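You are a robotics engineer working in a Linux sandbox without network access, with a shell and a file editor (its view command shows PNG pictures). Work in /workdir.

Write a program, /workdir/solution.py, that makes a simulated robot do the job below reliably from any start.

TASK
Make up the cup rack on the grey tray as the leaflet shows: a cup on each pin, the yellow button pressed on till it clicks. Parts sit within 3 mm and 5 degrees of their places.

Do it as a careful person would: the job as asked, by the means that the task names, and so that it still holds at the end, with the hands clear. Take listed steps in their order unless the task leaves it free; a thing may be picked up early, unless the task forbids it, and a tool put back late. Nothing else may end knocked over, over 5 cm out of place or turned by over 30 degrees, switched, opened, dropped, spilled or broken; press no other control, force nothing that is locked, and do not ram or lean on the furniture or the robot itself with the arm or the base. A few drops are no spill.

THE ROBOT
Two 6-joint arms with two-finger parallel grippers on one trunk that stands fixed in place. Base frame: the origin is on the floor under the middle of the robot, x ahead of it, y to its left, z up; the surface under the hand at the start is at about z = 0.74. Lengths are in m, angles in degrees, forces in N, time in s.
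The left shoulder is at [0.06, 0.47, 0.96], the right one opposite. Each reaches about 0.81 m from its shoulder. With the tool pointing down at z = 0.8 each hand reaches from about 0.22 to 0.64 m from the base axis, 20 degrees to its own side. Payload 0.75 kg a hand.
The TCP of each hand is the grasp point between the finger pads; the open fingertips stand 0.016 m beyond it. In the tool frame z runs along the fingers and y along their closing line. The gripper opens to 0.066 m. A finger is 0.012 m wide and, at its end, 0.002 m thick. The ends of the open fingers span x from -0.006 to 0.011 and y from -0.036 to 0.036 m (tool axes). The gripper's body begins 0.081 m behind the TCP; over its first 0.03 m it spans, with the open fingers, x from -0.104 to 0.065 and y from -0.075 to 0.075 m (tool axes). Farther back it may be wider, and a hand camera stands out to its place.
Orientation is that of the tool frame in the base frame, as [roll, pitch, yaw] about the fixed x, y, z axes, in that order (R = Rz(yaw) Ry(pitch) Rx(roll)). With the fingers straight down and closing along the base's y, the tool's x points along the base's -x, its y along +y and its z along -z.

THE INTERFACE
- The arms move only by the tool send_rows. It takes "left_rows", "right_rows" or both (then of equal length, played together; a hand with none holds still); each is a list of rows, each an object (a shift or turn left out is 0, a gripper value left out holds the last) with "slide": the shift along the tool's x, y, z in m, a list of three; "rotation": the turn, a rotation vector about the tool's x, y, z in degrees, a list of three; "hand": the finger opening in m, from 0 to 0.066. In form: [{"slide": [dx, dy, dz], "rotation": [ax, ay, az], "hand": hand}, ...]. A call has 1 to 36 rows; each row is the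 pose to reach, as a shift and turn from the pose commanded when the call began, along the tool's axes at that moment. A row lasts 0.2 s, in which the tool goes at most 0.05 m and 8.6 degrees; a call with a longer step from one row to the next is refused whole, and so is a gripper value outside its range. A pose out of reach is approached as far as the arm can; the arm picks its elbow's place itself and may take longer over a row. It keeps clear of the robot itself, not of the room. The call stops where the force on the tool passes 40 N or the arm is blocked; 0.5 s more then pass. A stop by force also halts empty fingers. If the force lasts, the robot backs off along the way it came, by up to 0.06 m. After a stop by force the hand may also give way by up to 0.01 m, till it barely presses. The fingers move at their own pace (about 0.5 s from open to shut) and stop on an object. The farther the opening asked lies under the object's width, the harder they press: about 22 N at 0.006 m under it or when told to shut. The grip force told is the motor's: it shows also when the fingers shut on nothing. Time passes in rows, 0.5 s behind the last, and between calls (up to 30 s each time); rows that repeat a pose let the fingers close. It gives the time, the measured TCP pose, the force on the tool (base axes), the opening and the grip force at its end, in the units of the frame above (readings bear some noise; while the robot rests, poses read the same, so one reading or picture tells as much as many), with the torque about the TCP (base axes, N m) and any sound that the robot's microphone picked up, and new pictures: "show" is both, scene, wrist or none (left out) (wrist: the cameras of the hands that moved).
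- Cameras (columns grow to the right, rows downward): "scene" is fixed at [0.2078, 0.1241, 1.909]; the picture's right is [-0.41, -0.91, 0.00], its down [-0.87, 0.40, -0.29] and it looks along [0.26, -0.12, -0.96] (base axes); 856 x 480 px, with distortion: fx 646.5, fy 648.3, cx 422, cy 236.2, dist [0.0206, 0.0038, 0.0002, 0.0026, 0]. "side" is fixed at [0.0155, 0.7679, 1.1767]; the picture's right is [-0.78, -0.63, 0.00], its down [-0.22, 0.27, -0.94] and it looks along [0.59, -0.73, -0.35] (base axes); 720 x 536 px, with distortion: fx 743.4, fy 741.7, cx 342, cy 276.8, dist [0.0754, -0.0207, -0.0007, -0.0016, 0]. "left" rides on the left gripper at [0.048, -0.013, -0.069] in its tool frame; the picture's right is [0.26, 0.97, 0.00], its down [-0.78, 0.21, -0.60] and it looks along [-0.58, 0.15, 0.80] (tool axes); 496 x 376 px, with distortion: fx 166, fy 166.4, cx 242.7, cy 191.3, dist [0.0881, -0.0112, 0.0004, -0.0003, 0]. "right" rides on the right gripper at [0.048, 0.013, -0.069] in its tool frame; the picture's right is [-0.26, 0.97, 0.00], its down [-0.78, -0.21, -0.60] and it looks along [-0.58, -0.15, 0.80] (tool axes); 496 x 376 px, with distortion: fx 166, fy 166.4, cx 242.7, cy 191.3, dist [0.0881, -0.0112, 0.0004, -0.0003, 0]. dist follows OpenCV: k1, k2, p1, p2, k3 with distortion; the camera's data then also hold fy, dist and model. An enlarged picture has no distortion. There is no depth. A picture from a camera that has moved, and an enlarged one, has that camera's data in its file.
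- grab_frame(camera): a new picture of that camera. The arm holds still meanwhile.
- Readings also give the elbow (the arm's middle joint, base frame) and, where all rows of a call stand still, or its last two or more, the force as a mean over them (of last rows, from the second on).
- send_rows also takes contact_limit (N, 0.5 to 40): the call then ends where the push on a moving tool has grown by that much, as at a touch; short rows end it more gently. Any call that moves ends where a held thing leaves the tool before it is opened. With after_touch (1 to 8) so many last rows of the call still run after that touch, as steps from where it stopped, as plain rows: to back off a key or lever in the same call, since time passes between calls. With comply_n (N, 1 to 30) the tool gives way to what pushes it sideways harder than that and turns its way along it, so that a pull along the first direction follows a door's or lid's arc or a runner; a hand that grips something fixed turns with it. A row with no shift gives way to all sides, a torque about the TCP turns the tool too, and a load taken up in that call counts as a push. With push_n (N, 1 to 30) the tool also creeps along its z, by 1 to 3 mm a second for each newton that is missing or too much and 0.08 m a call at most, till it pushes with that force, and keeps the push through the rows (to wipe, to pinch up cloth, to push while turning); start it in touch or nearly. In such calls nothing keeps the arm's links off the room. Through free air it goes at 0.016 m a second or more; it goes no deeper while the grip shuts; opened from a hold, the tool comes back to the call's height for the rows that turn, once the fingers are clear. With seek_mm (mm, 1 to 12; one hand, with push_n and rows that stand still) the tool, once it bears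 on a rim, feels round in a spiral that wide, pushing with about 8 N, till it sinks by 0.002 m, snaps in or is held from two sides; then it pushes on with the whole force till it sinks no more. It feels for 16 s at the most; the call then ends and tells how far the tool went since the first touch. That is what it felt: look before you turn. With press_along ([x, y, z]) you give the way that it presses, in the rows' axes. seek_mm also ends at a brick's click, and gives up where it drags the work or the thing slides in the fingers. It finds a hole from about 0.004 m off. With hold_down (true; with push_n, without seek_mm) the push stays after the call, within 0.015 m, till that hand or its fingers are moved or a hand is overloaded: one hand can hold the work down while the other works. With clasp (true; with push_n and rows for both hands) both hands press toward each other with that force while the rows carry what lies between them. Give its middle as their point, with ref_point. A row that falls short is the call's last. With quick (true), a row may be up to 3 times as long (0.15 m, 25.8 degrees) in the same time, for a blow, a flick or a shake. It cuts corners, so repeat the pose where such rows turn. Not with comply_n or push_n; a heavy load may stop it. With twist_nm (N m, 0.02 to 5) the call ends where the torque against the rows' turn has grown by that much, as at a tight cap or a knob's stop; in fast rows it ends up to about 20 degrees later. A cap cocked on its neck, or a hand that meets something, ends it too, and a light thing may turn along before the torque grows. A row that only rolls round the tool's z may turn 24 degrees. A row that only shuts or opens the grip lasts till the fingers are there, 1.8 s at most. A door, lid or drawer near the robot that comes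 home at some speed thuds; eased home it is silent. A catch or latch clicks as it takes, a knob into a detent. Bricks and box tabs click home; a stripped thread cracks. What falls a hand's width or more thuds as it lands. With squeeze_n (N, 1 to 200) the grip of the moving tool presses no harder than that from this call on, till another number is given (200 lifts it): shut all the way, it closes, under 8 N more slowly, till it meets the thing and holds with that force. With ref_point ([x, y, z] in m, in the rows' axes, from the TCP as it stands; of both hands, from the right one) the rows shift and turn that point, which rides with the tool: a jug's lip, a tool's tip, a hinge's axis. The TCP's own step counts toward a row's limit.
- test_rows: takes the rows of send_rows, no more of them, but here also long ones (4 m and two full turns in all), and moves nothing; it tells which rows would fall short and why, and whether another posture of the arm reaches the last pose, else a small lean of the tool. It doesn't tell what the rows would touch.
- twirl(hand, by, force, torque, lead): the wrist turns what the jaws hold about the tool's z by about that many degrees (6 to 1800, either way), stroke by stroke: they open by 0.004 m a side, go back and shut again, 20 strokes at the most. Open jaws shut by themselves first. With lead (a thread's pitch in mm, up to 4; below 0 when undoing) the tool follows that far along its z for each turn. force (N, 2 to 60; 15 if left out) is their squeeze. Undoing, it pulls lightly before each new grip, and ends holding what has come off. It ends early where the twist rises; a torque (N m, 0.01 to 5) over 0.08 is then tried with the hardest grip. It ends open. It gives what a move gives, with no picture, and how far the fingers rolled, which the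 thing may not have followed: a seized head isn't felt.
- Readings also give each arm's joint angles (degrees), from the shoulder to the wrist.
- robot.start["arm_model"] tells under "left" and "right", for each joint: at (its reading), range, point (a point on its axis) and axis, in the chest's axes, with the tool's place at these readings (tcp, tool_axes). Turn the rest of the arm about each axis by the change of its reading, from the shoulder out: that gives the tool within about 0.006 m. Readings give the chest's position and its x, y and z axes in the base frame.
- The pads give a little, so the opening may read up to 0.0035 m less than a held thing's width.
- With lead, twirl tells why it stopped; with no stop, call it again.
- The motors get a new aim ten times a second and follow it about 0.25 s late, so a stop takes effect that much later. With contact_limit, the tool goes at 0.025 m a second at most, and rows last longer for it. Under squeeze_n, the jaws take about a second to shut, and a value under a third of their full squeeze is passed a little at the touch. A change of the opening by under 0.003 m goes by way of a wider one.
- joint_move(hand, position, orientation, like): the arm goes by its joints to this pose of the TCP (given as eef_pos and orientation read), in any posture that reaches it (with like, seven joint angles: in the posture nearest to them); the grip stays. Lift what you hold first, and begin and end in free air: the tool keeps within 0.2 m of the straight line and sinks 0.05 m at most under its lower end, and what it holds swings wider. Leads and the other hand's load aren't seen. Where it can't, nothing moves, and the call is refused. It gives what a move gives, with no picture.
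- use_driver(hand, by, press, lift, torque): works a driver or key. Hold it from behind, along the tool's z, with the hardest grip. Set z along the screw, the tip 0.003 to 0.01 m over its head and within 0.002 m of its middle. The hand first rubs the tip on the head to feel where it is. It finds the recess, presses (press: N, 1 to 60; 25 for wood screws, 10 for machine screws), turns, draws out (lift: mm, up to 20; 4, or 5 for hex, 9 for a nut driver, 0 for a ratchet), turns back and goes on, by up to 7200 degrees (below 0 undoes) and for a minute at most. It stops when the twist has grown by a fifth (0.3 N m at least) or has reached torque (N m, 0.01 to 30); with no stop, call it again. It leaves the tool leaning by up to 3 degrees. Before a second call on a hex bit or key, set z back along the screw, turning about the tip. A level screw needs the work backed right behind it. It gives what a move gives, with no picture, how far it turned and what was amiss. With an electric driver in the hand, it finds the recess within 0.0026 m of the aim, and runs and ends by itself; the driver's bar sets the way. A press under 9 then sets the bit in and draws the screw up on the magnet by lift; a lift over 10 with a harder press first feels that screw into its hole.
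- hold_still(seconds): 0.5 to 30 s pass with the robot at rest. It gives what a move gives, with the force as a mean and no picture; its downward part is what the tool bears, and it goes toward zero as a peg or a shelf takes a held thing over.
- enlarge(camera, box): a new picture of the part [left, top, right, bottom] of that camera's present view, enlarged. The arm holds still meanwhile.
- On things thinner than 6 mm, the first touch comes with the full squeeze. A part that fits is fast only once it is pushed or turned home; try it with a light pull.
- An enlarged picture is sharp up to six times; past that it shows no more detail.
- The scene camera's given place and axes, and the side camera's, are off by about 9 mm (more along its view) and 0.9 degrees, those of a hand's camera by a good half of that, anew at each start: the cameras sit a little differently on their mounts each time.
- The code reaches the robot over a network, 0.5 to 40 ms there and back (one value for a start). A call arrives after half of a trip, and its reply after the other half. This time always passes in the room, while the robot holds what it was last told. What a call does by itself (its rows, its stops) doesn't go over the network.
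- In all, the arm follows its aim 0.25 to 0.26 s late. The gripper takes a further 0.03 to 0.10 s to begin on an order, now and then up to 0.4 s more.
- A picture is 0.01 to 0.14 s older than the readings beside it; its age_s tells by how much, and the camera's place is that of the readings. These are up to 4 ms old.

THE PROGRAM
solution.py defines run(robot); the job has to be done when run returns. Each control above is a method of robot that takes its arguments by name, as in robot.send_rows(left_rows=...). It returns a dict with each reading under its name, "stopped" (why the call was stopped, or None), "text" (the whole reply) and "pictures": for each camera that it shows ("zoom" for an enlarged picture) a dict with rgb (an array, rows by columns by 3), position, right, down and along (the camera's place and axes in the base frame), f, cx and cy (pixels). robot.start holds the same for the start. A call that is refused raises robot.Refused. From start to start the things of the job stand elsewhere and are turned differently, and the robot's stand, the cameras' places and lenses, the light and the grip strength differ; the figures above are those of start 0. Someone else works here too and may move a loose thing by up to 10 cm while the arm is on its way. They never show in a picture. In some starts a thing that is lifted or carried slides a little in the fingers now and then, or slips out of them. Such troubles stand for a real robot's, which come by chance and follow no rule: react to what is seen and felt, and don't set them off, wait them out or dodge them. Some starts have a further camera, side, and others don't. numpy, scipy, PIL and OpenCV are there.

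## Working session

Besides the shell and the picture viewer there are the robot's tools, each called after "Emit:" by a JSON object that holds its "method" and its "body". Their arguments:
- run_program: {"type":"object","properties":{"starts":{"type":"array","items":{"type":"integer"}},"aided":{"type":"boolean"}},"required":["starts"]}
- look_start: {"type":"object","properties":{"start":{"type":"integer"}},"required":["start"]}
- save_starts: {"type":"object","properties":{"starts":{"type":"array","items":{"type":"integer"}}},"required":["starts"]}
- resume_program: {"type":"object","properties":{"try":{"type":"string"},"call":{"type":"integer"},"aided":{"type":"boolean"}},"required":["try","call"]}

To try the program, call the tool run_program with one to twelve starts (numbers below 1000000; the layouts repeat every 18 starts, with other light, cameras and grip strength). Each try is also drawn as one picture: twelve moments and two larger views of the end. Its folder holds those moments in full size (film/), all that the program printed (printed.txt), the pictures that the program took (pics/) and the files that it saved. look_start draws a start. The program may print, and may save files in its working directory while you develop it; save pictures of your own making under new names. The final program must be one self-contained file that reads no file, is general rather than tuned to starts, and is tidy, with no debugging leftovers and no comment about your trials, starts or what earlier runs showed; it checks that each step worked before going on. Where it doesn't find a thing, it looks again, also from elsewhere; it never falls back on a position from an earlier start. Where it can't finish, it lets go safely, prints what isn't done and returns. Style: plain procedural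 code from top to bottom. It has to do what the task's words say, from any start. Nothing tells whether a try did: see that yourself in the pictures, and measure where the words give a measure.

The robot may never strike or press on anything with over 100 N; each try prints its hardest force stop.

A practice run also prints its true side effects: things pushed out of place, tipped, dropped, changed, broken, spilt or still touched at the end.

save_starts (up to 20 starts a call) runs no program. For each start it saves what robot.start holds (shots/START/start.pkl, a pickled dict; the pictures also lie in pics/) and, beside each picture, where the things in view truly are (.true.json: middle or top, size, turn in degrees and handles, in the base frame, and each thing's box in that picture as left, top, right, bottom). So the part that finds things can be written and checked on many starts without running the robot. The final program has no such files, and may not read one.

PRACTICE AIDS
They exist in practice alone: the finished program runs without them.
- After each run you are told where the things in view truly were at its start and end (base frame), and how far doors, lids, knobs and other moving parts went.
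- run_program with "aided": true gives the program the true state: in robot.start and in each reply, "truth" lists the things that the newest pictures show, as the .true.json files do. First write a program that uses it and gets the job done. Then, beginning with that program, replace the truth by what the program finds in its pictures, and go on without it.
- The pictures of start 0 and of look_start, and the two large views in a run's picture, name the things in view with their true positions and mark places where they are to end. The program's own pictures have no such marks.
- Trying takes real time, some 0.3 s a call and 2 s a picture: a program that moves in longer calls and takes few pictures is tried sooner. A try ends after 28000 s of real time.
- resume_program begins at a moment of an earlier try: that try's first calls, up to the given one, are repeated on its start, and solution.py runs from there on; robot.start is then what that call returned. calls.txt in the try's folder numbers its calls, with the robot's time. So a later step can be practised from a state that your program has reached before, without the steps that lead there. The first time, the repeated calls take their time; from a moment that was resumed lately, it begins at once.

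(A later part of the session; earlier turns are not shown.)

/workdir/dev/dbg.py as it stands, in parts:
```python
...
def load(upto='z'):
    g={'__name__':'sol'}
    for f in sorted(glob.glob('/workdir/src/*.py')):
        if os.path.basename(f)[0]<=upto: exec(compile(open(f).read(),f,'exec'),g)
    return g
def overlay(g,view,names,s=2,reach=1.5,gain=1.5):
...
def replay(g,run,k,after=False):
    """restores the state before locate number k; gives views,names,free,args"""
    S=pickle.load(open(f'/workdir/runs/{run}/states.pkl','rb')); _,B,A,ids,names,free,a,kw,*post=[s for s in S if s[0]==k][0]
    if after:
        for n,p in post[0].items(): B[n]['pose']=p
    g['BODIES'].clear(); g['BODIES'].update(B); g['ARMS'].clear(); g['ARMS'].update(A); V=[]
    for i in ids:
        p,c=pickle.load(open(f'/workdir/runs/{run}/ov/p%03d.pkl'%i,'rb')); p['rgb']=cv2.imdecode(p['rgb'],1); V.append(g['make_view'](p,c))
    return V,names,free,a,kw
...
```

View /workdir/dev/a.png

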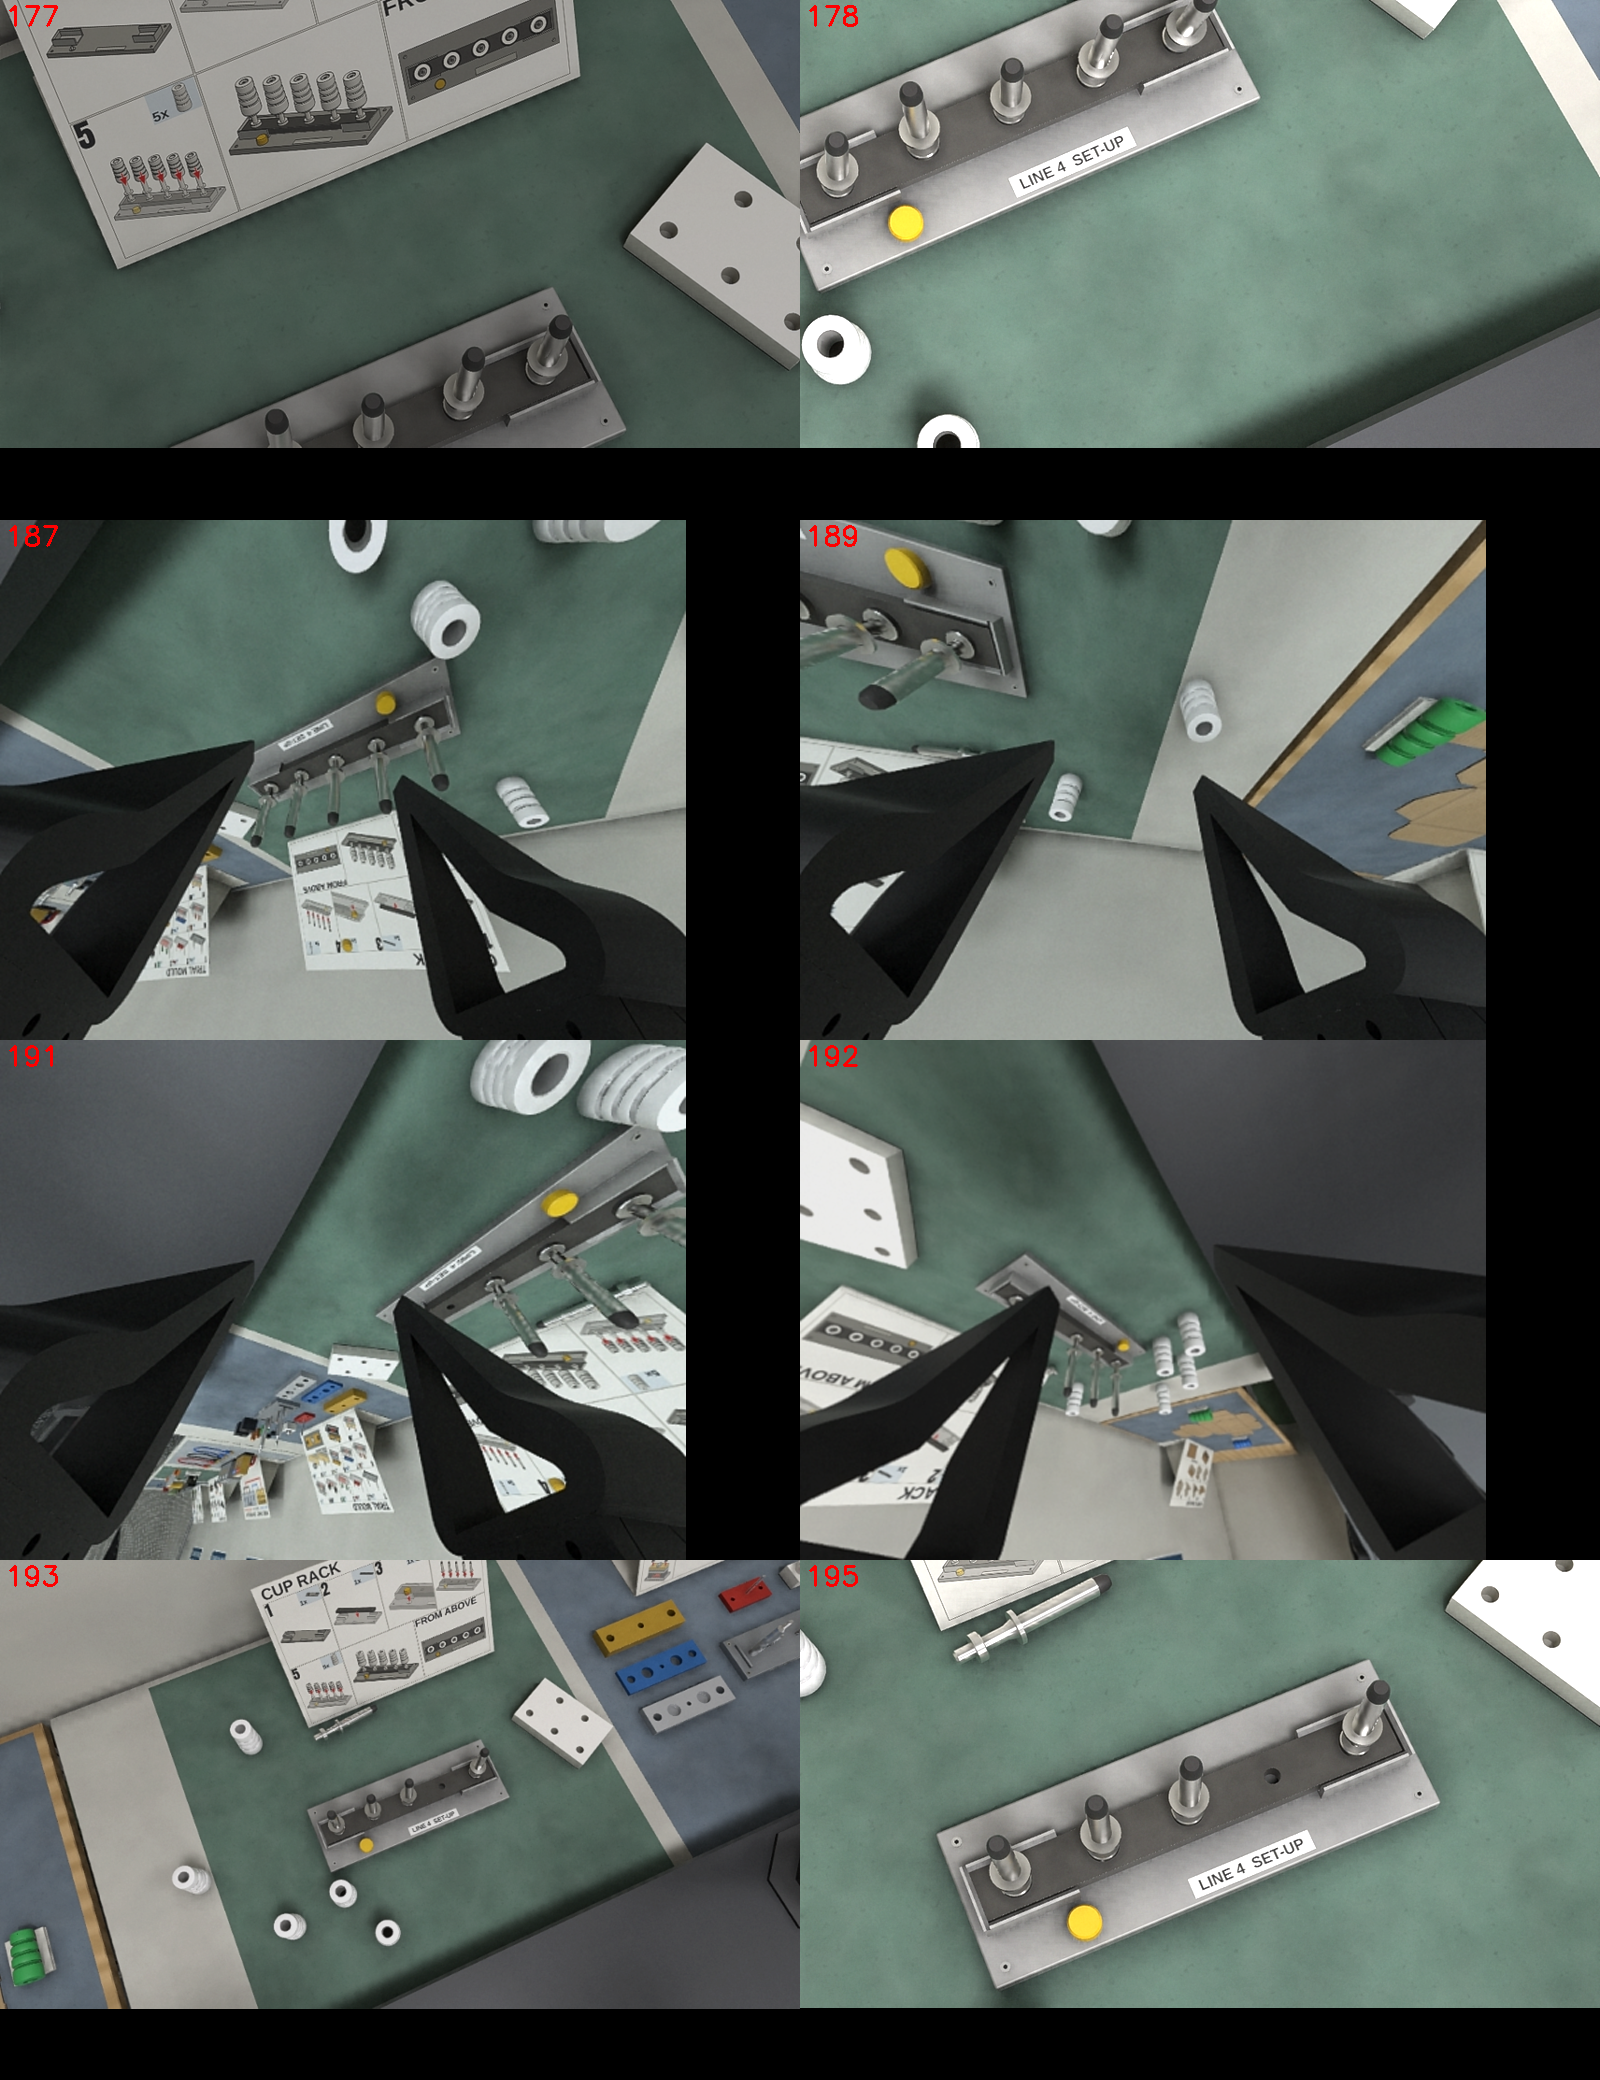

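```bash
cd /workdir && for s in 19 22; do grep -n "== survey" runs/017_start$s/trace.txt | sed -E 's/(tray|leaflet|block|cup [0-9]):[0-9]+\/0\.[6-9][0-9] //g' | cut -c1-330; done
```

```text
18:[1 c6 27s] == survey pin 1:140/0.79 pin 2:141/0.80 pin 3:144/0.80 pin 4:147/0.76 pin 5:149/0.76 LOST []
37:[6 c15 60s] == survey bar:88/0.89 button:10/0.83 pin 1:140/0.79 pin 2:141/0.82 pin 3:144/0.80 pin 4:146/0.77 pin 5:150/0.77 LOST []
93:[17 c45 143s] == survey button:10/0.82 pin 1:140/0.80 pin 2:141/0.82 pin 3:144/0.81 pin 4:146/0.78 pin 5:150/0.77 bar:397/0.59 LOST []
158:[28 c84 223s] == survey pin 1:140/0.73 pin 2:141/0.79 pin 3:144/0.81 pin 4:147/0.32!! pin 5:150/0.77 pin 4:147/0.32!! bar:397/0.59 button:44/0.62 pin 4:118/0.17!! pin 4:116/0.20!! pin 4:109/0.19!! pin 4:106/0.14!! pin 4:106/0.14!! LOST ['pin 4']
293:[49 c156 383s] == survey pin 1:139/0.79 pin 2:141/0.82 pin 5:150/0.78 pin 4:144/0.03!! pin 4:146/0.76 bar:366/0.56 button:44/0.61 pin 3:117/0.77 LOST []
350:[60 c191 443s] == survey pin 1:139/0.79 pin 2:141/0.83 pin 4:146/0.78 bar:337/0.55 button:44/0.60 pin 3:117/0.76 pin 5:117/0.79 LOST []
401:[71 c223 495s] == survey pin 1:139/0.75 pin 4:146/0.78 bar:310/0.56 button:44/0.61 pin 2:110/0.79 pin 3:118/0.77 pin 5:118/0.82 LOST []
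458:[82 c258 548s] == survey pin 1:139/0.65 bar:284/0.59 button:44/0.60 pin 2:110/0.80 pin 3:118/0.77 pin 4:106/0.82 pin 5:118/0.81 LOST []
535:[97 c305 632s] == survey bar:257/0.63 button:44/0.61 pin 1:106/0.82 pin 2:110/0.80 pin 3:118/0.78 pin 4:106/0.83 pin 5:118/0.81 LOST []
588:[108 c338 688s] == survey bar:248/0.59 button:44/0.61 pin 1:106/0.82 pin 2:109/0.80 pin 3:12/0.62 pin 4:106/0.83 pin 5:118/0.63 LOST []
610:[112 c352 721s] == survey bar:248/0.61 button:44/0.61 pin 1:106/0.82 pin 2:109/0.80 pin 3:12/0.57 pin 4:106/0.83 pin 5:118/0.59 LOST []
634:[116 c367 754s] == survey bar:248/0.60 button:44/0.61 pin 1:106/0.82 pin 2:109/0.80 pin 3:12/0.68 pin 4:106/0.83 pin 5:118/0.77 LOST []
656:[120 c381 789s] == survey bar:248/0.58 button:44/0.61 pin 1:106/0.82 pin 2:109/0.80 pin 3:12/0.55 pin 4:106/0.83 pin 5:118/0.77 LOST []
715:[132 c417 863s] == survey bar:235/0.62 button:44/0.61 pin 1:106/0.81 pin 2:109/0.39!! pin 3:12/0.52 pin 4:106/0.81 pin 5:9/0.58 pin 2:109/0.78 LOST []
737:[136 c430 893s] == survey bar:234/0.66 button:44/0.62 pin 1:106/0.83 pin 2:109/0.80 pin 3:12/0.48 pin 4:106/0.83 pin 5:9/0.66 LOST []
787:[148 c462 967s] == survey bar:235/0.66 button:44/0.61 pin 1:106/0.82 pin 2:109/0.80 pin 3:12/0.89 pin 4:106/0.83 pin 5:9/0.97 LOST []
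834:[159 c492 1033s] == survey bar:201/0.68 button:44/0.62 pin 1:106/0.83 pin 2:5/0.82 pin 3:12/0.66 pin 4:106/0.81 pin 5:10/0.66 LOST []
891:[172 c527 1117s] == survey bar:186/0.72 button:44/0.65 pin 1:106/0.83 pin 2:2/0.04 pin 3:12/0.94 pin 4:0/0.00 pin 5:10/0.99 LOST []
945:[183 c561 1188s] == survey bar:205/0.76 button:44/0.65 pin 1:0/0.00 pin 2:0/0.00 pin 3:12/0.95 pin 4:2/0.94 pin 5:10/0.99 LOST []
17:[1 c5 23s] == survey pin 1:193/0.60 pin 2:192/0.56 pin 3:191/0.51 pin 4:199/0.61 pin 5:196/0.64 LOST []
36:[6 c14 56s] == survey bar:158/0.84 button:19/0.78 pin 1:193/0.59 pin 2:192/0.60 pin 3:191/0.54 pin 4:199/0.48 pin 5:196/0.35!! pin 5:196/0.35!! LOST ['pin 5']
113:[19 c57 170s] == survey button:19/0.78 pin 5:47/0.21!! pin 1:191/0.61 pin 2:191/0.58 pin 3:189/0.33!! pin 4:198/0.31!! pin 3:189/0.35!! pin 3:198/0.31!! pin 3:195/0.31!! pin 4:189/0.35!! pin 4:198/0.31!! pin 4:195/0.31!! pin 5:189/0.35!! pin 5:198/0.31!! pin 5:195/0.31!! bar:484/0.59 pin 3:148/0.09!! pin 3:146/0.06!! pin 3:1
274:[36 c123 343s] == survey pin 1:193/0.52 pin 2:193/0.30!! pin 2:193/0.29!! pin 2:191/0.25!! pin 2:199/0.29!! pin 2:196/0.34!! pin 3:193/0.29!! pin 3:191/0.25!! pin 3:199/0.29!! pin 3:196/0.34!! pin 4:193/0.29!! pin 4:191/0.25!! pin 4:199/0.29!! pin 4:196/0.34!! pin 5:193/0.29!! pin 5:191/0.25!! pin 5:199/0.29!! pin 5:196/0.34
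407:[46 c162 446s] == survey pin 1:197/0.27!! pin 1:193/0.26!! pin 1:193/0.30!! pin 1:191/0.27!! pin 1:200/0.29!! pin 1:197/0.33!! pin 2:193/0.26!! pin 2:193/0.30!! pin 2:191/0.27!! pin 2:200/0.29!! pin 2:197/0.33!! pin 3:193/0.26!! pin 3:193/0.30!! pin 3:191/0.27!! pin 3:200/0.29!! pin 3:197/0.33!! pin 4:193/0.26!! pin 4:193/0.
543:[53 c193 531s] == survey pin 1:192/0.27!! pin 1:191/0.28!! pin 1:190/0.26!! pin 1:198/0.29!! pin 1:195/0.31!! pin 2:192/0.27!! pin 2:191/0.28!! pin 2:190/0.26!! pin 2:198/0.29!! pin 2:195/0.31!! pin 3:192/0.27!! pin 3:191/0.28!! pin 3:190/0.26!! pin 3:198/0.29!! pin 3:195/0.31!! pin 4:192/0.27!! pin 4:191/0.28!! pin 4:190/0.
679:[60 c224 630s] == survey pin 1:192/0.29!! pin 1:192/0.27!! pin 1:190/0.25!! pin 1:199/0.29!! pin 1:196/0.30!! pin 2:192/0.29!! pin 2:192/0.27!! pin 2:190/0.25!! pin 2:199/0.29!! pin 2:196/0.30!! pin 3:192/0.29!! pin 3:192/0.27!! pin 3:190/0.25!! pin 3:199/0.29!! pin 3:196/0.30!! pin 4:192/0.29!! pin 4:192/0.27!! pin 4:190/0.
815:[67 c255 730s] == survey pin 1:192/0.30!! pin 1:193/0.27!! pin 1:190/0.22!! pin 1:199/0.29!! pin 1:196/0.23!! pin 2:192/0.30!! pin 2:193/0.27!! pin 2:190/0.22!! pin 2:199/0.29!! pin 2:196/0.23!! pin 3:192/0.30!! pin 3:193/0.27!! pin 3:190/0.22!! pin 3:199/0.29!! pin 3:196/0.23!! pin 4:192/0.30!! pin 4:193/0.27!! pin 4:190/0.
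951:[74 c286 832s] == survey pin 1:194/0.27!! pin 1:193/0.27!! pin 1:191/0.22!! pin 1:199/0.29!! pin 1:196/0.30!! pin 2:194/0.27!! pin 2:193/0.27!! pin 2:191/0.22!! pin 2:199/0.29!! pin 2:196/0.30!! pin 3:194/0.27!! pin 3:193/0.27!! pin 3:191/0.22!! pin 3:199/0.29!! pin 3:196/0.30!! pin 4:194/0.27!! pin 4:193/0.27!! pin 4:191/0.
1087:[81 c317 936s] == survey pin 1:192/0.28!! pin 1:192/0.26!! pin 1:187/0.27!! pin 1:198/0.30!! pin 1:195/0.31!! pin 2:192/0.28!! pin 2:192/0.26!! pin 2:187/0.27!! pin 2:198/0.30!! pin 2:195/0.31!! pin 3:192/0.28!! pin 3:192/0.26!! pin 3:187/0.27!! pin 3:198/0.30!! pin 3:195/0.31!! pin 4:192/0.28!! pin 4:192/0.26!! pin 4:187/0
1223:[88 c348 1038s] == survey pin 1:193/0.26!! pin 1:192/0.26!! pin 1:189/0.26!! pin 1:198/0.30!! pin 1:195/0.29!! pin 2:193/0.26!! pin 2:192/0.26!! pin 2:189/0.26!! pin 2:198/0.30!! pin 2:195/0.29!! pin 3:193/0.26!! pin 3:192/0.26!! pin 3:189/0.26!! pin 3:198/0.30!! pin 3:195/0.29!! pin 4:193/0.26!! pin 4:192/0.26!! pin 4:189/
```

```bash
cd /workdir/dev && cat > sv.py <<'EOF'
# overlay of the survey zooms: sv.py run k:off ...
from dbg import *
import pickle
g=load('z'); I=[]; run=sys.argv[1]
for a in sys.argv[2:]:
    k,off=map(int,a.split(':')); V,names,*_=replay(g,run,k)
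    S=pickle.load(open(f'/workdir/runs/{run}/states.pkl','rb')); i=[s for s in S if s[0]==k][0][3][0]+off
    p,c=pickle.load(open(f'/workdir/runs/{run}/ov/p%03d.pkl'%i,'rb')); p['rgb']=cv2.imdecode(p['rgb'],1); v=g['make_view'](p,c)
    im=overlay(g,v,names,1); cv2.putText(im,a,(5,25),0,.9,(0,0,255),2); I.append(im)
I+=[I[0]*0]*(len(I)%2); cv2.imwrite('/workdir/dev/a.png',np.vstack([np.hstack(I[k:k+2]) for k in range(0,len(I),2)]))
EOF
python3 sv.py 017_start22 1:1 6:1 19:1 19:2; cp a.png b.png; python3 sv.py 017_start19 17:1 28:1 132:1 108:1; python3 -c "
import cv2,numpy as np
cv2.imwrite('a.png',np.vstack([cv2.imread('b.png'),cv2.imread('a.png')]))"
```

```text
(no output)
```

View /workdir/dev/a.png

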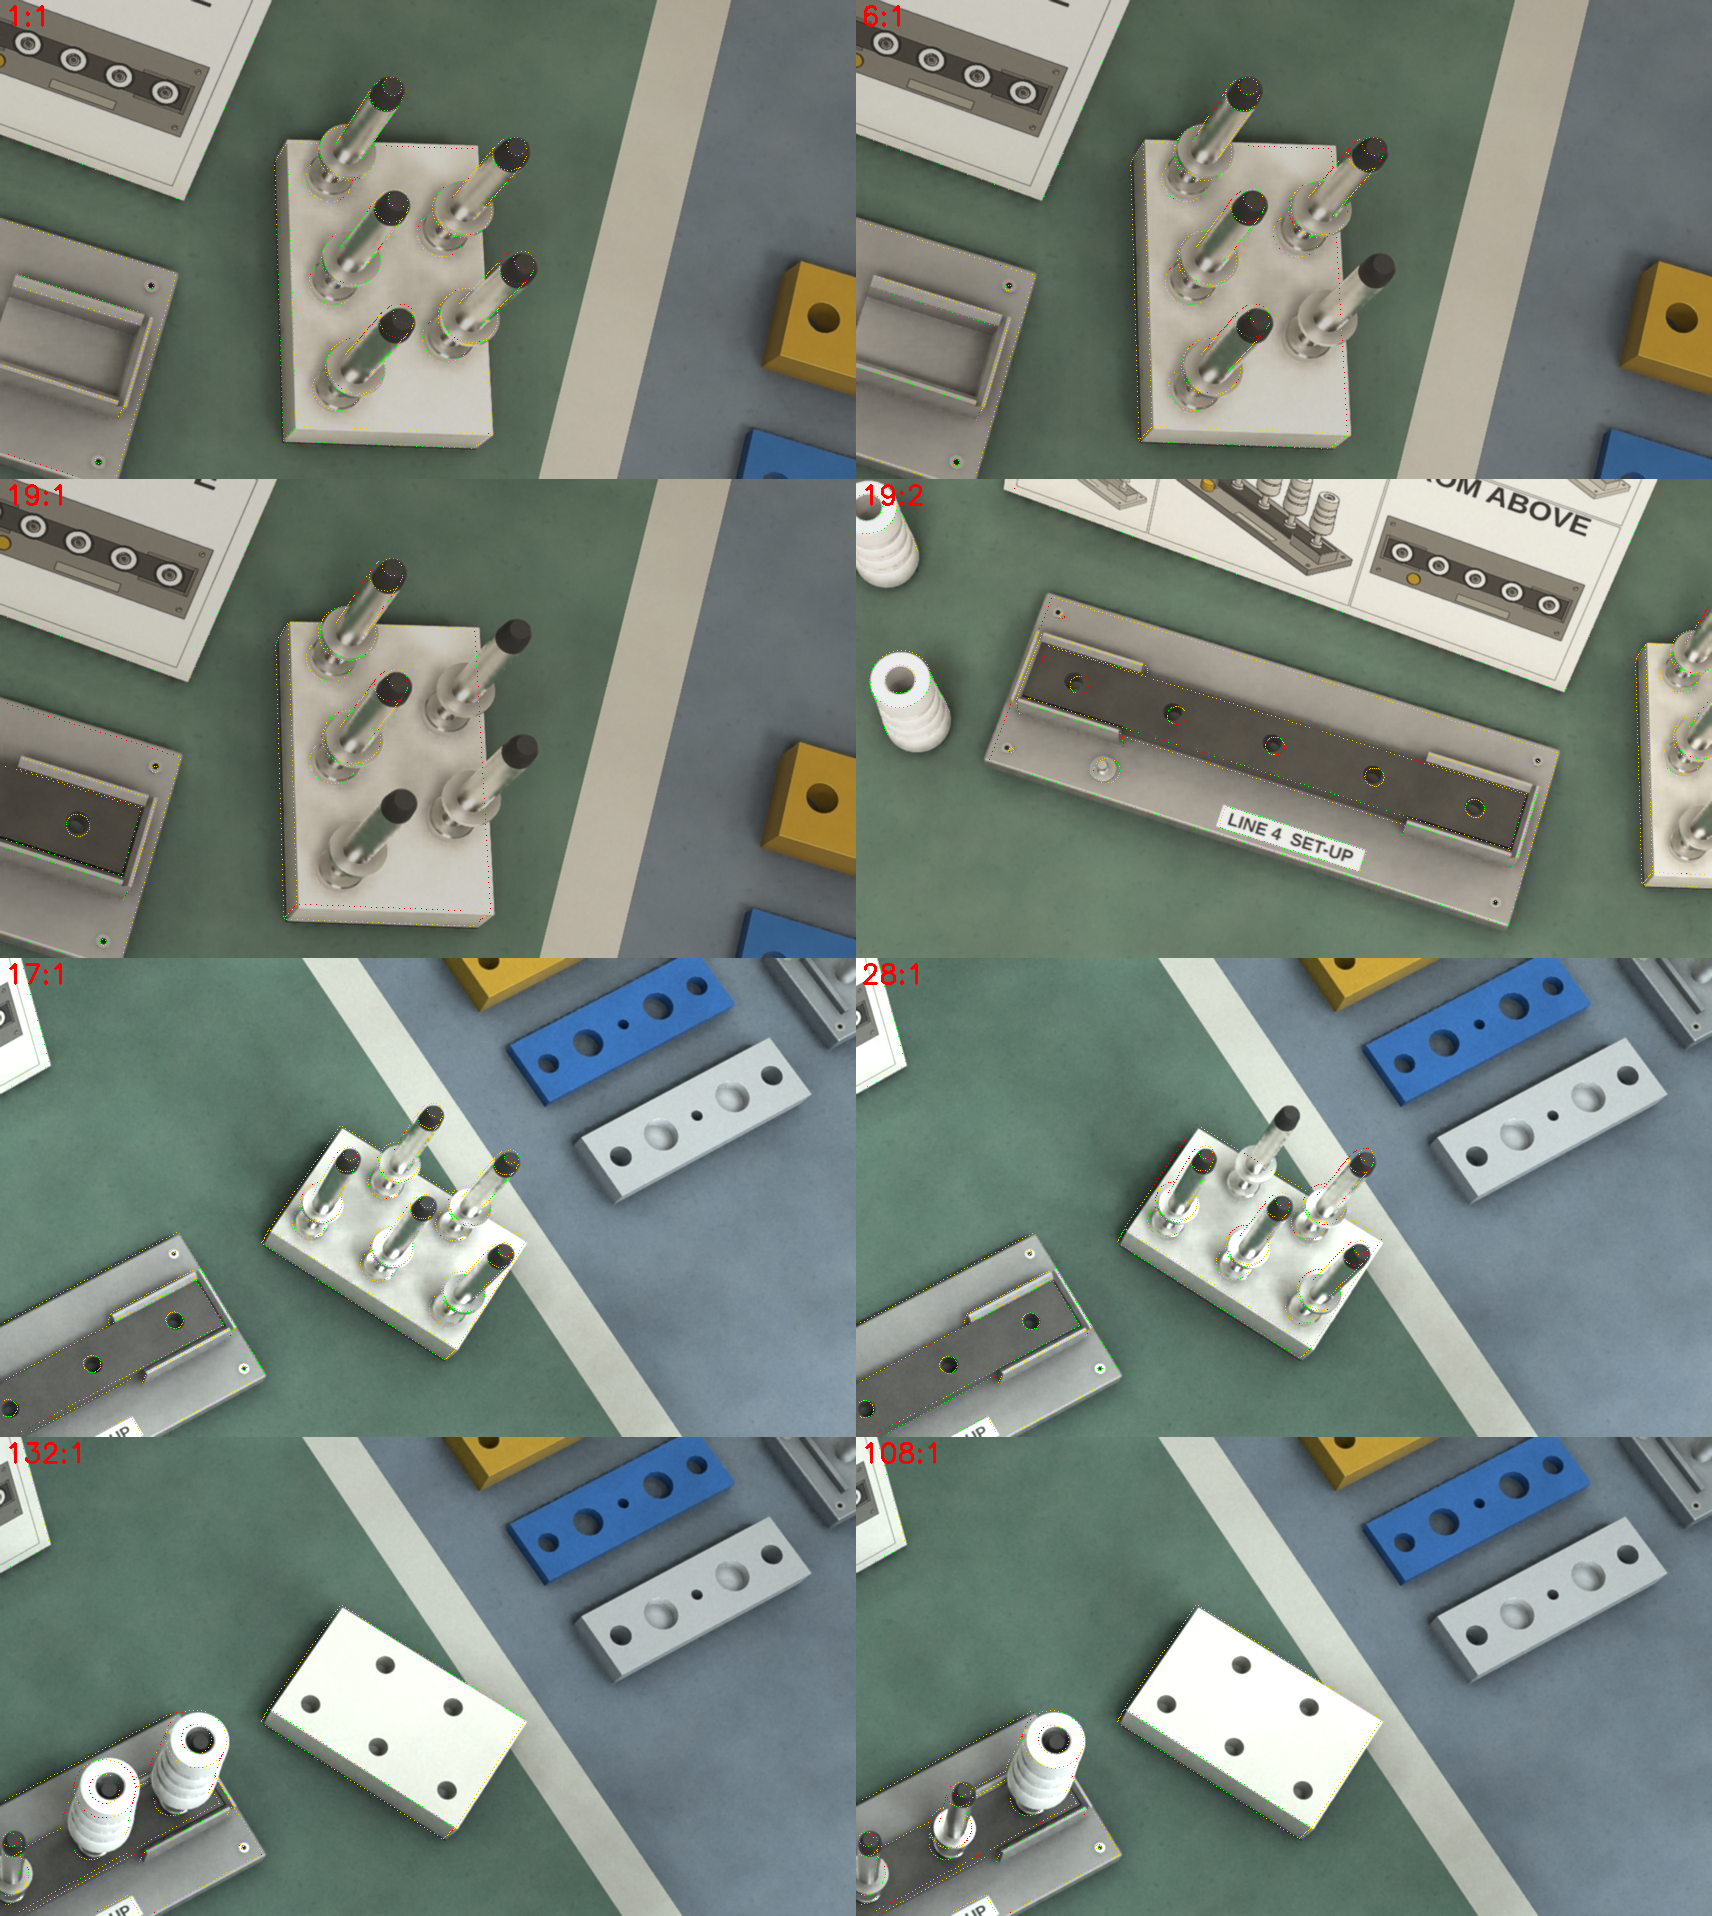

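```bash
cd /workdir && sed -n 374,392p runs/017_start32/calls.txt | cut -c1-420; grep -n "t53[2-7]" runs/017_start32/trace.txt | cut -c1-200
```

```text
374 528.8 s send_rows
375 528.9 s grab_frame
376 528.9 s enlarge
377 530.1 s send_rows
378 531.8 s send_rows
379 533.0 s send_rows
380 533.0 s grab_frame
381 533.0 s enlarge
382 534.6 s send_rows
383 537.4 s send_rows
384 537.4 s grab_frame
385 537.4 s enlarge
386 548.9 s send_rows
387 550.0 s send_rows
388 550.0 s grab_frame
389 550.3 s enlarge
390 550.4 s enlarge
391 550.6 s enlarge
392 550.9 s enlarge
631:[124 c378 774s]     send_rows r {'n': 6} t532 [487.1  36.6 877.3] F [3.0, 4.0, 0.2] w15.4 24.3   
633:[124 c379 776s]     send_rows r {'n': 3} t533 [487.4  36.4 871.1] F [1.5, 1.7, 0.1] w15.4 24.2   
639:[126 c382 782s]     send_rows r {'n': 2} t535 [487.6  35.9 871.3] F [1.5, 0.3, -0.2] w33.2 0.1   
640:[126 c383 788s]     send_rows r {'n': 11} t537 [467.    1.8 947.5] F [11.4, 12.9, -0.2] w33.2 0.1   
```

```bash
cd /workdir && cp solution.py dev/solution_017.py && cat > solution.py <<'EOF'
import time, numpy as np
np.set_printoptions(precision=1,suppress=True,linewidth=200)
def watch(robot,label,n,dt):
    for k in range(n):
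        r=robot.grab_frame(camera='scene')
        if k==0 and label=='held': print([t for t in r['truth'] if 'pin' in str(t)][:1])
        out=[]
        for t in r['truth']:
            nm=t.get('name')
            if 'pin' in nm or 'bar' in nm or nm.endswith('tray'):
                p=t.get('middle') or t.get('top'); out.append(np.array(p)*1e3)
        print(label,'%.1f'%r['time'],*out)
        time.sleep(dt)
def run(robot):
    watch(robot,'held',3,0.3)
    robot.send_rows(right_rows=[{'hand':0.033}]*2)
    watch(robot,'open',6,0.4)
    robot.send_rows(right_rows=[{'slide':[0,0,-0.085*(k+1)/10]} for k in range(10)]+[{'slide':[0,0,-0.085]}])
    watch(robot,'back',8,1.0)
EOF
python3 -c "
import json;print(json.load(open('shots/0/pics/000_scene.true.json'))[:3])" 2>/dev/null | cut -c1-900 || ls shots/0/pics
```

```text
(no output)
```

Emit:
{"method": "resume_program", "body": {"try": "017_start32", "call": 381, "aided": true}}

```text
start 32: the program crashed; ended at 533 s after 1 calls; force stops 0; side effects: mk pin2 is still touched; picture: runs/018_start32/film.png
truly, at the start (base frame, m): rack bar middle [0.638, 0.184, 0.749], turned -88.0 degrees; mandrel pin middle [0.443, -0.229, 0.824], turned -64.0 degrees; trimmed cup middle [0.28, 0.25, 0.784], turned -146.0 degrees; mandrel pin middle [0.497, -0.203, 0.824], turned -64.0 degrees; trimmed cup middle [0.358, 0.402, 0.784], turned 67.0 degrees; mandrel pin middle [0.55, -0.176, 0.824], turned -64.0 degrees; trimmed cup middle [0.373, 0.296, 0.784], turned -47.0 degrees; mandrel pin middle [0.496, -0.27, 0.824], turned -64.0 degrees; trimmed cup middle [0.505, 0.534, 0.784], turned 101.0 degrees; mandrel pin middle [0.55, -0.243, 0.824], turned -64.0 degrees; trimmed cup middle [0.723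, 0.355, 0.784], turned 9.0 degrees; lot button middle [0.624, -0.017, 0.748], turned 83.0 degrees; grey set-up tray middle [0.488, 0.11, 0.761], turned -90.0 degrees; pin block middle [0.51, -0.23, 0.755], turned -64.0 degrees
truly, at the end (base frame, m): rack bar middle [0.488, 0.111, 0.769], turned -90.0 degrees; mandrel pin middle [0.489, 0.251, 0.832], turned -30.0 degrees; trimmed cup middle [0.28, 0.25, 0.784], turned -146.0 degrees; mandrel pin middle [0.488, -0.029, 0.832], turned -52.0 degrees; trimmed cup middle [0.358, 0.402, 0.784], turned 67.0 degrees; mandrel pin middle [0.487, 0.04, 0.835], turned -32.0 degrees; trimmed cup middle [0.373, 0.296, 0.784], turned -47.0 degrees; mandrel pin middle [0.488, 0.18, 0.832], turned -5.0 degrees; trimmed cup middle [0.505, 0.534, 0.784], turned 101.0 degrees; mandrel pin middle [0.488, 0.111, 0.832], turned -67.0 degrees; trimmed cup middle [0.723, 0.355, 0.784], turned 9.0 degrees; lot button middle [0.442, 0.215, 0.766], turned -148.0 degrees; grey set-up tray middle [0.488, 0.11, 0.761], turned -90.0 degrees; pin block middle [0.51, -0.23, 0.755], turned -64.0 degrees; leaflet middle [0.806, 0.028, 0.873], turned -89.0 degrees
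[{'name': 'mandrel pin', 'centre': [0.489, 0.251, 0.832], 'size': [0.03, 0.03, 0.143], 'yaw': -30.0, 'tilt': 0, 'foot_top_z': [0.761, 0.904]}]
Traceback (most recent call last):
  File "solution.py", line 15, in run
    watch(robot,'held',3,0.3)
    ~~~~~^^^^^^^^^^^^^^^^^^^^
  File "solution.py", line 11, in watch
    p=t.get('middle') or t.get('top'); out.append(np.array(p)*1e3)
                                                  ~~~~~~~~~~~^~~~
TypeError: unsupported operand type(s) for *: 'NoneType' and 'float'
```

```bash
cd /workdir && sed -i "s/p=t.get('middle') or t.get('top'); out.append(np.array(p)\*1e3)/out.append('%s/%s'%(np.round(np.array(t['centre'])*1e3).astype(int),t.get('tilt')))/" solution.py && cat solution.py | sed -n 8,13p
```

```text
sed: -e expression #1, char 82: unknown option to 's'
```

Emit:
{"method": "resume_program", "body": {"try": "017_start32", "call": 381, "aided": true}}

```text
start 32: the program crashed; ended at 533 s after 1 calls; force stops 0; side effects: mk pin2 is still touched; picture: runs/019_start32/film.png
truly, at the start (base frame, m): rack bar middle [0.638, 0.184, 0.749], turned -88.0 degrees; mandrel pin middle [0.443, -0.229, 0.824], turned -64.0 degrees; trimmed cup middle [0.28, 0.25, 0.784], turned -146.0 degrees; mandrel pin middle [0.497, -0.203, 0.824], turned -64.0 degrees; trimmed cup middle [0.358, 0.402, 0.784], turned 67.0 degrees; mandrel pin middle [0.55, -0.176, 0.824], turned -64.0 degrees; trimmed cup middle [0.373, 0.296, 0.784], turned -47.0 degrees; mandrel pin middle [0.496, -0.27, 0.824], turned -64.0 degrees; trimmed cup middle [0.505, 0.534, 0.784], turned 101.0 degrees; mandrel pin middle [0.55, -0.243, 0.824], turned -64.0 degrees; trimmed cup middle [0.723, 0.355, 0.784], turned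 9.0 degrees; lot button middle [0.624, -0.017, 0.748], turned 83.0 degrees; grey set-up tray middle [0.488, 0.11, 0.761], turned -90.0 degrees; pin block middle [0.51, -0.23, 0.755], turned -64.0 degrees
truly, at the end (base frame, m): rack bar middle [0.488, 0.111, 0.769], turned -90.0 degrees; mandrel pin middle [0.489, 0.251, 0.832], turned -30.0 degrees; trimmed cup middle [0.28, 0.25, 0.784], turned -146.0 degrees; mandrel pin middle [0.488, -0.029, 0.832], turned -52.0 degrees; trimmed cup middle [0.358, 0.402, 0.784], turned 67.0 degrees; mandrel pin middle [0.487, 0.04, 0.835], turned -32.0 degrees; trimmed cup middle [0.373, 0.296, 0.784], turned -47.0 degrees; mandrel pin middle [0.488, 0.18, 0.832], turned -5.0 degrees; trimmed cup middle [0.505, 0.534, 0.784], turned 101.0 degrees; mandrel pin middle [0.488, 0.111, 0.832], turned -67.0 degrees; trimmed cup middle [0.723, 0.355, 0.784], turned 9.0 degrees; lot button middle [0.442, 0.215, 0.766], turned -148.0 degrees; grey set-up tray middle [0.488, 0.11, 0.761], turned -90.0 degrees; pin block middle [0.51, -0.23, 0.755], turned -64.0 degrees; leaflet middle [0.806, 0.028, 0.873], turned -89.0 degrees
[{'name': 'mandrel pin', 'centre': [0.489, 0.251, 0.832], 'size': [0.03, 0.03, 0.143], 'yaw': -30.0, 'tilt': 0, 'foot_top_z': [0.761, 0.904]}]
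Traceback (most recent call last):
  File "solution.py", line 15, in run
    watch(robot,'held',3,0.3)
    ~~~~~^^^^^^^^^^^^^^^^^^^^
  File "solution.py", line 11, in watch
    p=t.get('middle') or t.get('top'); out.append(np.array(p)*1e3)
                                                  ~~~~~~~~~~~^~~~
TypeError: unsupported operand type(s) for *: 'NoneType' and 'float'
```

```bash
cd /workdir && cat > dev/watch.py <<'EOF'
import time, numpy as np
def watch(robot,label,n,dt):
    for k in range(n):
        r=robot.grab_frame(camera='scene')
        T=sorted([t for t in r['truth'] if t['name'] in('mandrel pin','rack bar')],key=lambda t:(t['name'],t['centre'][1]))
        print(label,'%.1f'%r['time'],*['%d,%d,%d/%s'%(*np.round(np.array(t['centre'])*1e3),t.get('tilt')) for t in T])
        time.sleep(dt)
EOF
cat dev/watch.py > solution.py; cat >> solution.py <<'EOF'
def run(robot):
    watch(robot,'held',2,0.3)
    robot.send_rows(right_rows=[{'hand':0.033}]*2)
    watch(robot,'open',5,0.4)
    robot.send_rows(right_rows=[{'slide':[0,0,-0.085*(k+1)/10]} for k in range(10)]+[{'slide':[0,0,-0.085]}])
    watch(robot,'back',6,1.0)
EOF
python3 -m py_compile solution.py && echo ok
```

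```text
ok
```

Emit:
{"method": "resume_program", "body": {"try": "017_start32", "call": 381, "aided": true}}

```text
start 32: the program crashed; ended at 533 s after 1 calls; force stops 0; side effects: mk pin2 is still touched; picture: runs/020_start32/film.png
truly, at the start (base frame, m): rack bar middle [0.638, 0.184, 0.749], turned -88.0 degrees; mandrel pin middle [0.443, -0.229, 0.824], turned -64.0 degrees; trimmed cup middle [0.28, 0.25, 0.784], turned -146.0 degrees; mandrel pin middle [0.497, -0.203, 0.824], turned -64.0 degrees; trimmed cup middle [0.358, 0.402, 0.784], turned 67.0 degrees; mandrel pin middle [0.55, -0.176, 0.824], turned -64.0 degrees; trimmed cup middle [0.373, 0.296, 0.784], turned -47.0 degrees; mandrel pin middle [0.496, -0.27, 0.824], turned -64.0 degrees; trimmed cup middle [0.505, 0.534, 0.784], turned 101.0 degrees; mandrel pin middle [0.55, -0.243, 0.824], turned -64.0 degrees; trimmed cup middle [0.723, 0.355, 0.784], turned 9.0 degrees; lot button middle [0.624, -0.017, 0.748], turned 83.0 degrees; grey set-up tray middle [0.488, 0.11, 0.761], turned -90.0 degrees; pin block middle [0.51, -0.23, 0.755], turned -64.0 degrees
truly, at the end (base frame, m): rack bar middle [0.488, 0.111, 0.769], turned -90.0 degrees; mandrel pin middle [0.489, 0.251, 0.832], turned -30.0 degrees; trimmed cup middle [0.28, 0.25, 0.784], turned -146.0 degrees; mandrel pin middle [0.488, -0.029, 0.832], turned -52.0 degrees; trimmed cup middle [0.358, 0.402, 0.784], turned 67.0 degrees; mandrel pin middle [0.487, 0.04, 0.835], turned -32.0 degrees; trimmed cup middle [0.373, 0.296, 0.784], turned -47.0 degrees; mandrel pin middle [0.488, 0.18, 0.832], turned -5.0 degrees; trimmed cup middle [0.505, 0.534, 0.784], turned 101.0 degrees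; mandrel pin middle [0.488, 0.111, 0.832], turned -67.0 degrees; trimmed cup middle [0.723, 0.355, 0.784], turned 9.0 degrees; lot button middle [0.442, 0.215, 0.766], turned -148.0 degrees; grey set-up tray middle [0.488, 0.11, 0.761], turned -90.0 degrees; pin block middle [0.51, -0.23, 0.755], turned -64.0 degrees; leaflet middle [0.806, 0.028, 0.873], turned -89.0 degrees
Traceback (most recent call last):
  File "solution.py", line 9, in run
    watch(robot,'held',2,0.3)
    ~~~~~^^^^^^^^^^^^^^^^^^^^
  File "solution.py", line 6, in watch
    print(label,'%.1f'%r['time'],*['%d,%d,%d/%s'%(*np.round(np.array(t['centre'])*1e3),t.get('tilt')) for t in T])
                       ~^^^^^^^^
KeyError: 'time'
```

```bash
cd /workdir && sed -i "s/'%.1f'%r\['time'\]/k/" dev/watch.py solution.py && python3 - <<'EOF'
import runpy,json,glob
T=json.load(open(glob.glob('shots/0/pics/*scene*.true.json')[0])); T=T if isinstance(T,list) else T.get('truth') or T.get('things')
class R:
    def grab_frame(s,camera): return {'truth':T}
    def send_rows(s,**k): return {}
g=runpy.run_path('solution.py'); g['watch'](R(),'x',1,0)
EOF
```

```text
x 0 473,-297,824/0 532,-286,824/0 433,-244,824/0 492,-233,824/0 551,-222,824/0 618,90,749/0
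```

Emit:
{"method": "resume_program", "body": {"try": "017_start32", "call": 381, "aided": true}}

```text
start 32: the program ran to its end; ended at 545 s after 15 calls; force stops 0; side effects: mk pin3 does not stay where it was left; mk pin0 does not stay where it was left; mk pin2 does not stay where it was left; mk pin1 does not stay where it was left; mk bar does not stay where it was left; picture: runs/021_start32/film.png
truly, at the start (base frame, m): rack bar middle [0.638, 0.184, 0.749], turned -88.0 degrees; mandrel pin middle [0.443, -0.229, 0.824], turned -64.0 degrees; trimmed cup middle [0.28, 0.25, 0.784], turned -146.0 degrees; mandrel pin middle [0.497, -0.203, 0.824], turned -64.0 degrees; trimmed cup middle [0.358, 0.402, 0.784], turned 67.0 degrees; mandrel pin middle [0.55, -0.176, 0.824], turned -64.0 degrees; trimmed cup middle [0.373, 0.296, 0.784], turned -47.0 degrees; mandrel pin middle [0.496, -0.27, 0.824], turned -64.0 degrees; trimmed cup middle [0.505, 0.534, 0.784], turned 101.0 degrees; mandrel pin middle [0.55, -0.243, 0.824], turned -64.0 degrees; trimmed cup middle [0.723, 0.355, 0.784], turned 9.0 degrees; lot button middle [0.624, -0.017, 0.748], turned 83.0 degrees; grey set-up tray middle [0.488, 0.11, 0.761], turned -90.0 degrees; pin block middle [0.51, -0.23, 0.755], turned -64.0 degrees
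truly, at the end (base frame, m): rack bar middle [0.489, 0.112, 0.769], turned -90.0 degrees; mandrel pin middle [0.488, 0.252, 0.833], turned -12.0 degrees; trimmed cup middle [0.28, 0.25, 0.784], turned -146.0 degrees; mandrel pin middle [0.492, -0.031, 0.833], turned -79.0 degrees; trimmed cup middle [0.358, 0.402, 0.784], turned 67.0 degrees; mandrel pin middle [0.49, 0.041, 0.833], turned 80.0 degrees; trimmed cup middle [0.373, 0.296, 0.784], turned -47.0 degrees; mandrel pin middle [0.49, 0.181, 0.833], turned -146.0 degrees; trimmed cup middle [0.505, 0.534, 0.784], turned 101.0 degrees; mandrel pin middle [0.488, 0.114, 0.833], turned -146.0 degrees; trimmed cup middle [0.723, 0.355, 0.784], turned 9.0 degrees; lot button middle [0.441, 0.217, 0.766], turned -147.0 degrees; grey set-up tray middle [0.488, 0.113, 0.761], turned -90.0 degrees; pin block middle [0.51, -0.23, 0.755], turned -64.0 degrees; leaflet middle [0.806, 0.028, 0.873], turned -89.0 degrees
held 0 488,-29,832/0 487,40,835/1 488,111,832/0 488,180,832/0 489,251,832/0 488,111,769/0
held 1 488,-29,832/0 487,40,835/1 488,111,832/0 488,180,832/0 489,251,832/0 488,111,769/0
open 0 489,-31,833/1 487,40,833/2 486,110,833/3 488,179,833/1 485,246,833/4 488,109,769/0
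open 1 489,-26,833/4 489,44,833/4 487,110,832/1 489,181,833/2 486,246,833/4 487,110,769/0
open 2 488,-25,834/4 491,41,833/2 489,110,833/2 491,184,833/4 485,250,833/3 488,111,769/0
open 3 490,-29,833/1 486,40,833/2 487,107,833/5 490,181,833/1 487,253,836/1 488,112,769/0
open 4 491,-30,834/3 491,43,836/3 486,112,834/2 489,182,833/1 490,251,833/2 489,113,769/1
back 0 489,-34,833/5 492,41,835/2 489,112,833/1 489,183,834/1 485,249,837/5 489,112,769/0
back 1 487,-27,835/3 489,40,833/0 488,112,834/1 487,186,834/5 485,250,836/2 489,111,769/0
back 2 488,-31,833/4 487,48,834/4 489,112,833/2 487,183,833/2 487,259,834/5 489,114,769/0
back 3 487,-25,834/2 489,44,833/1 490,118,834/4 491,187,834/3 481,252,836/6 488,114,769/1
back 4 489,-28,833/1 489,38,834/3 487,108,834/4 488,182,833/1 487,252,833/2 488,111,769/0
back 5 493,-31,833/5 490,40,834/3 488,111,833/2 487,181,834/2 491,253,833/3 489,113,769/0
```

```bash
cd /workdir && cat >> dev/watch.py <<'EOF'
from scipy.spatial.transform import Rotation
def mv(robot,d,n=4,hand='right',**k):
    r=robot.hold_still(seconds=0.5); R=Rotation.from_euler('xyz',r[hand+'_orientation'],degrees=True).as_matrix(); d=R.T@np.array(d)*1e-3
    r=robot.send_rows(**{hand+'_rows':[{'slide':(d*min(i+1,n)/n).tolist()} for i in range(n+1)]},**k); print('  moved',r[hand+'_eef_pos'],r[hand+'_wrist_force'],r['stopped'])
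def grip(robot,ws,hand='right',**k):
    r=robot.send_rows(**{hand+'_rows':[{'hand':w*1e-3} for w in ws]},**k); print('  grip',r[hand+'_grip_width'],r[hand+'_grip_force'])
EOF
cat dev/watch.py > solution.py; cat >> solution.py <<'EOF'
def run(robot):
    mv(robot,(0,0,-4)); watch(robot,'down4',1,0.1)
    mv(robot,(0,0,-4)); watch(robot,'down8',2,0.3)
    grip(robot,[13,13]); watch(robot,'w13',2,0.3)
    grip(robot,[17,17]); watch(robot,'w17',2,0.3)
    grip(robot,[21,21]); watch(robot,'w21',2,0.3)
    grip(robot,[33,33]); watch(robot,'w33',3,0.3)
    grip(robot,[0,0]); watch(robot,'shut',4,0.5)
    grip(robot,[33,33]); watch(robot,'w33',3,0.3)
EOF
python3 -m py_compile solution.py && echo ok
```

```text
ok
```

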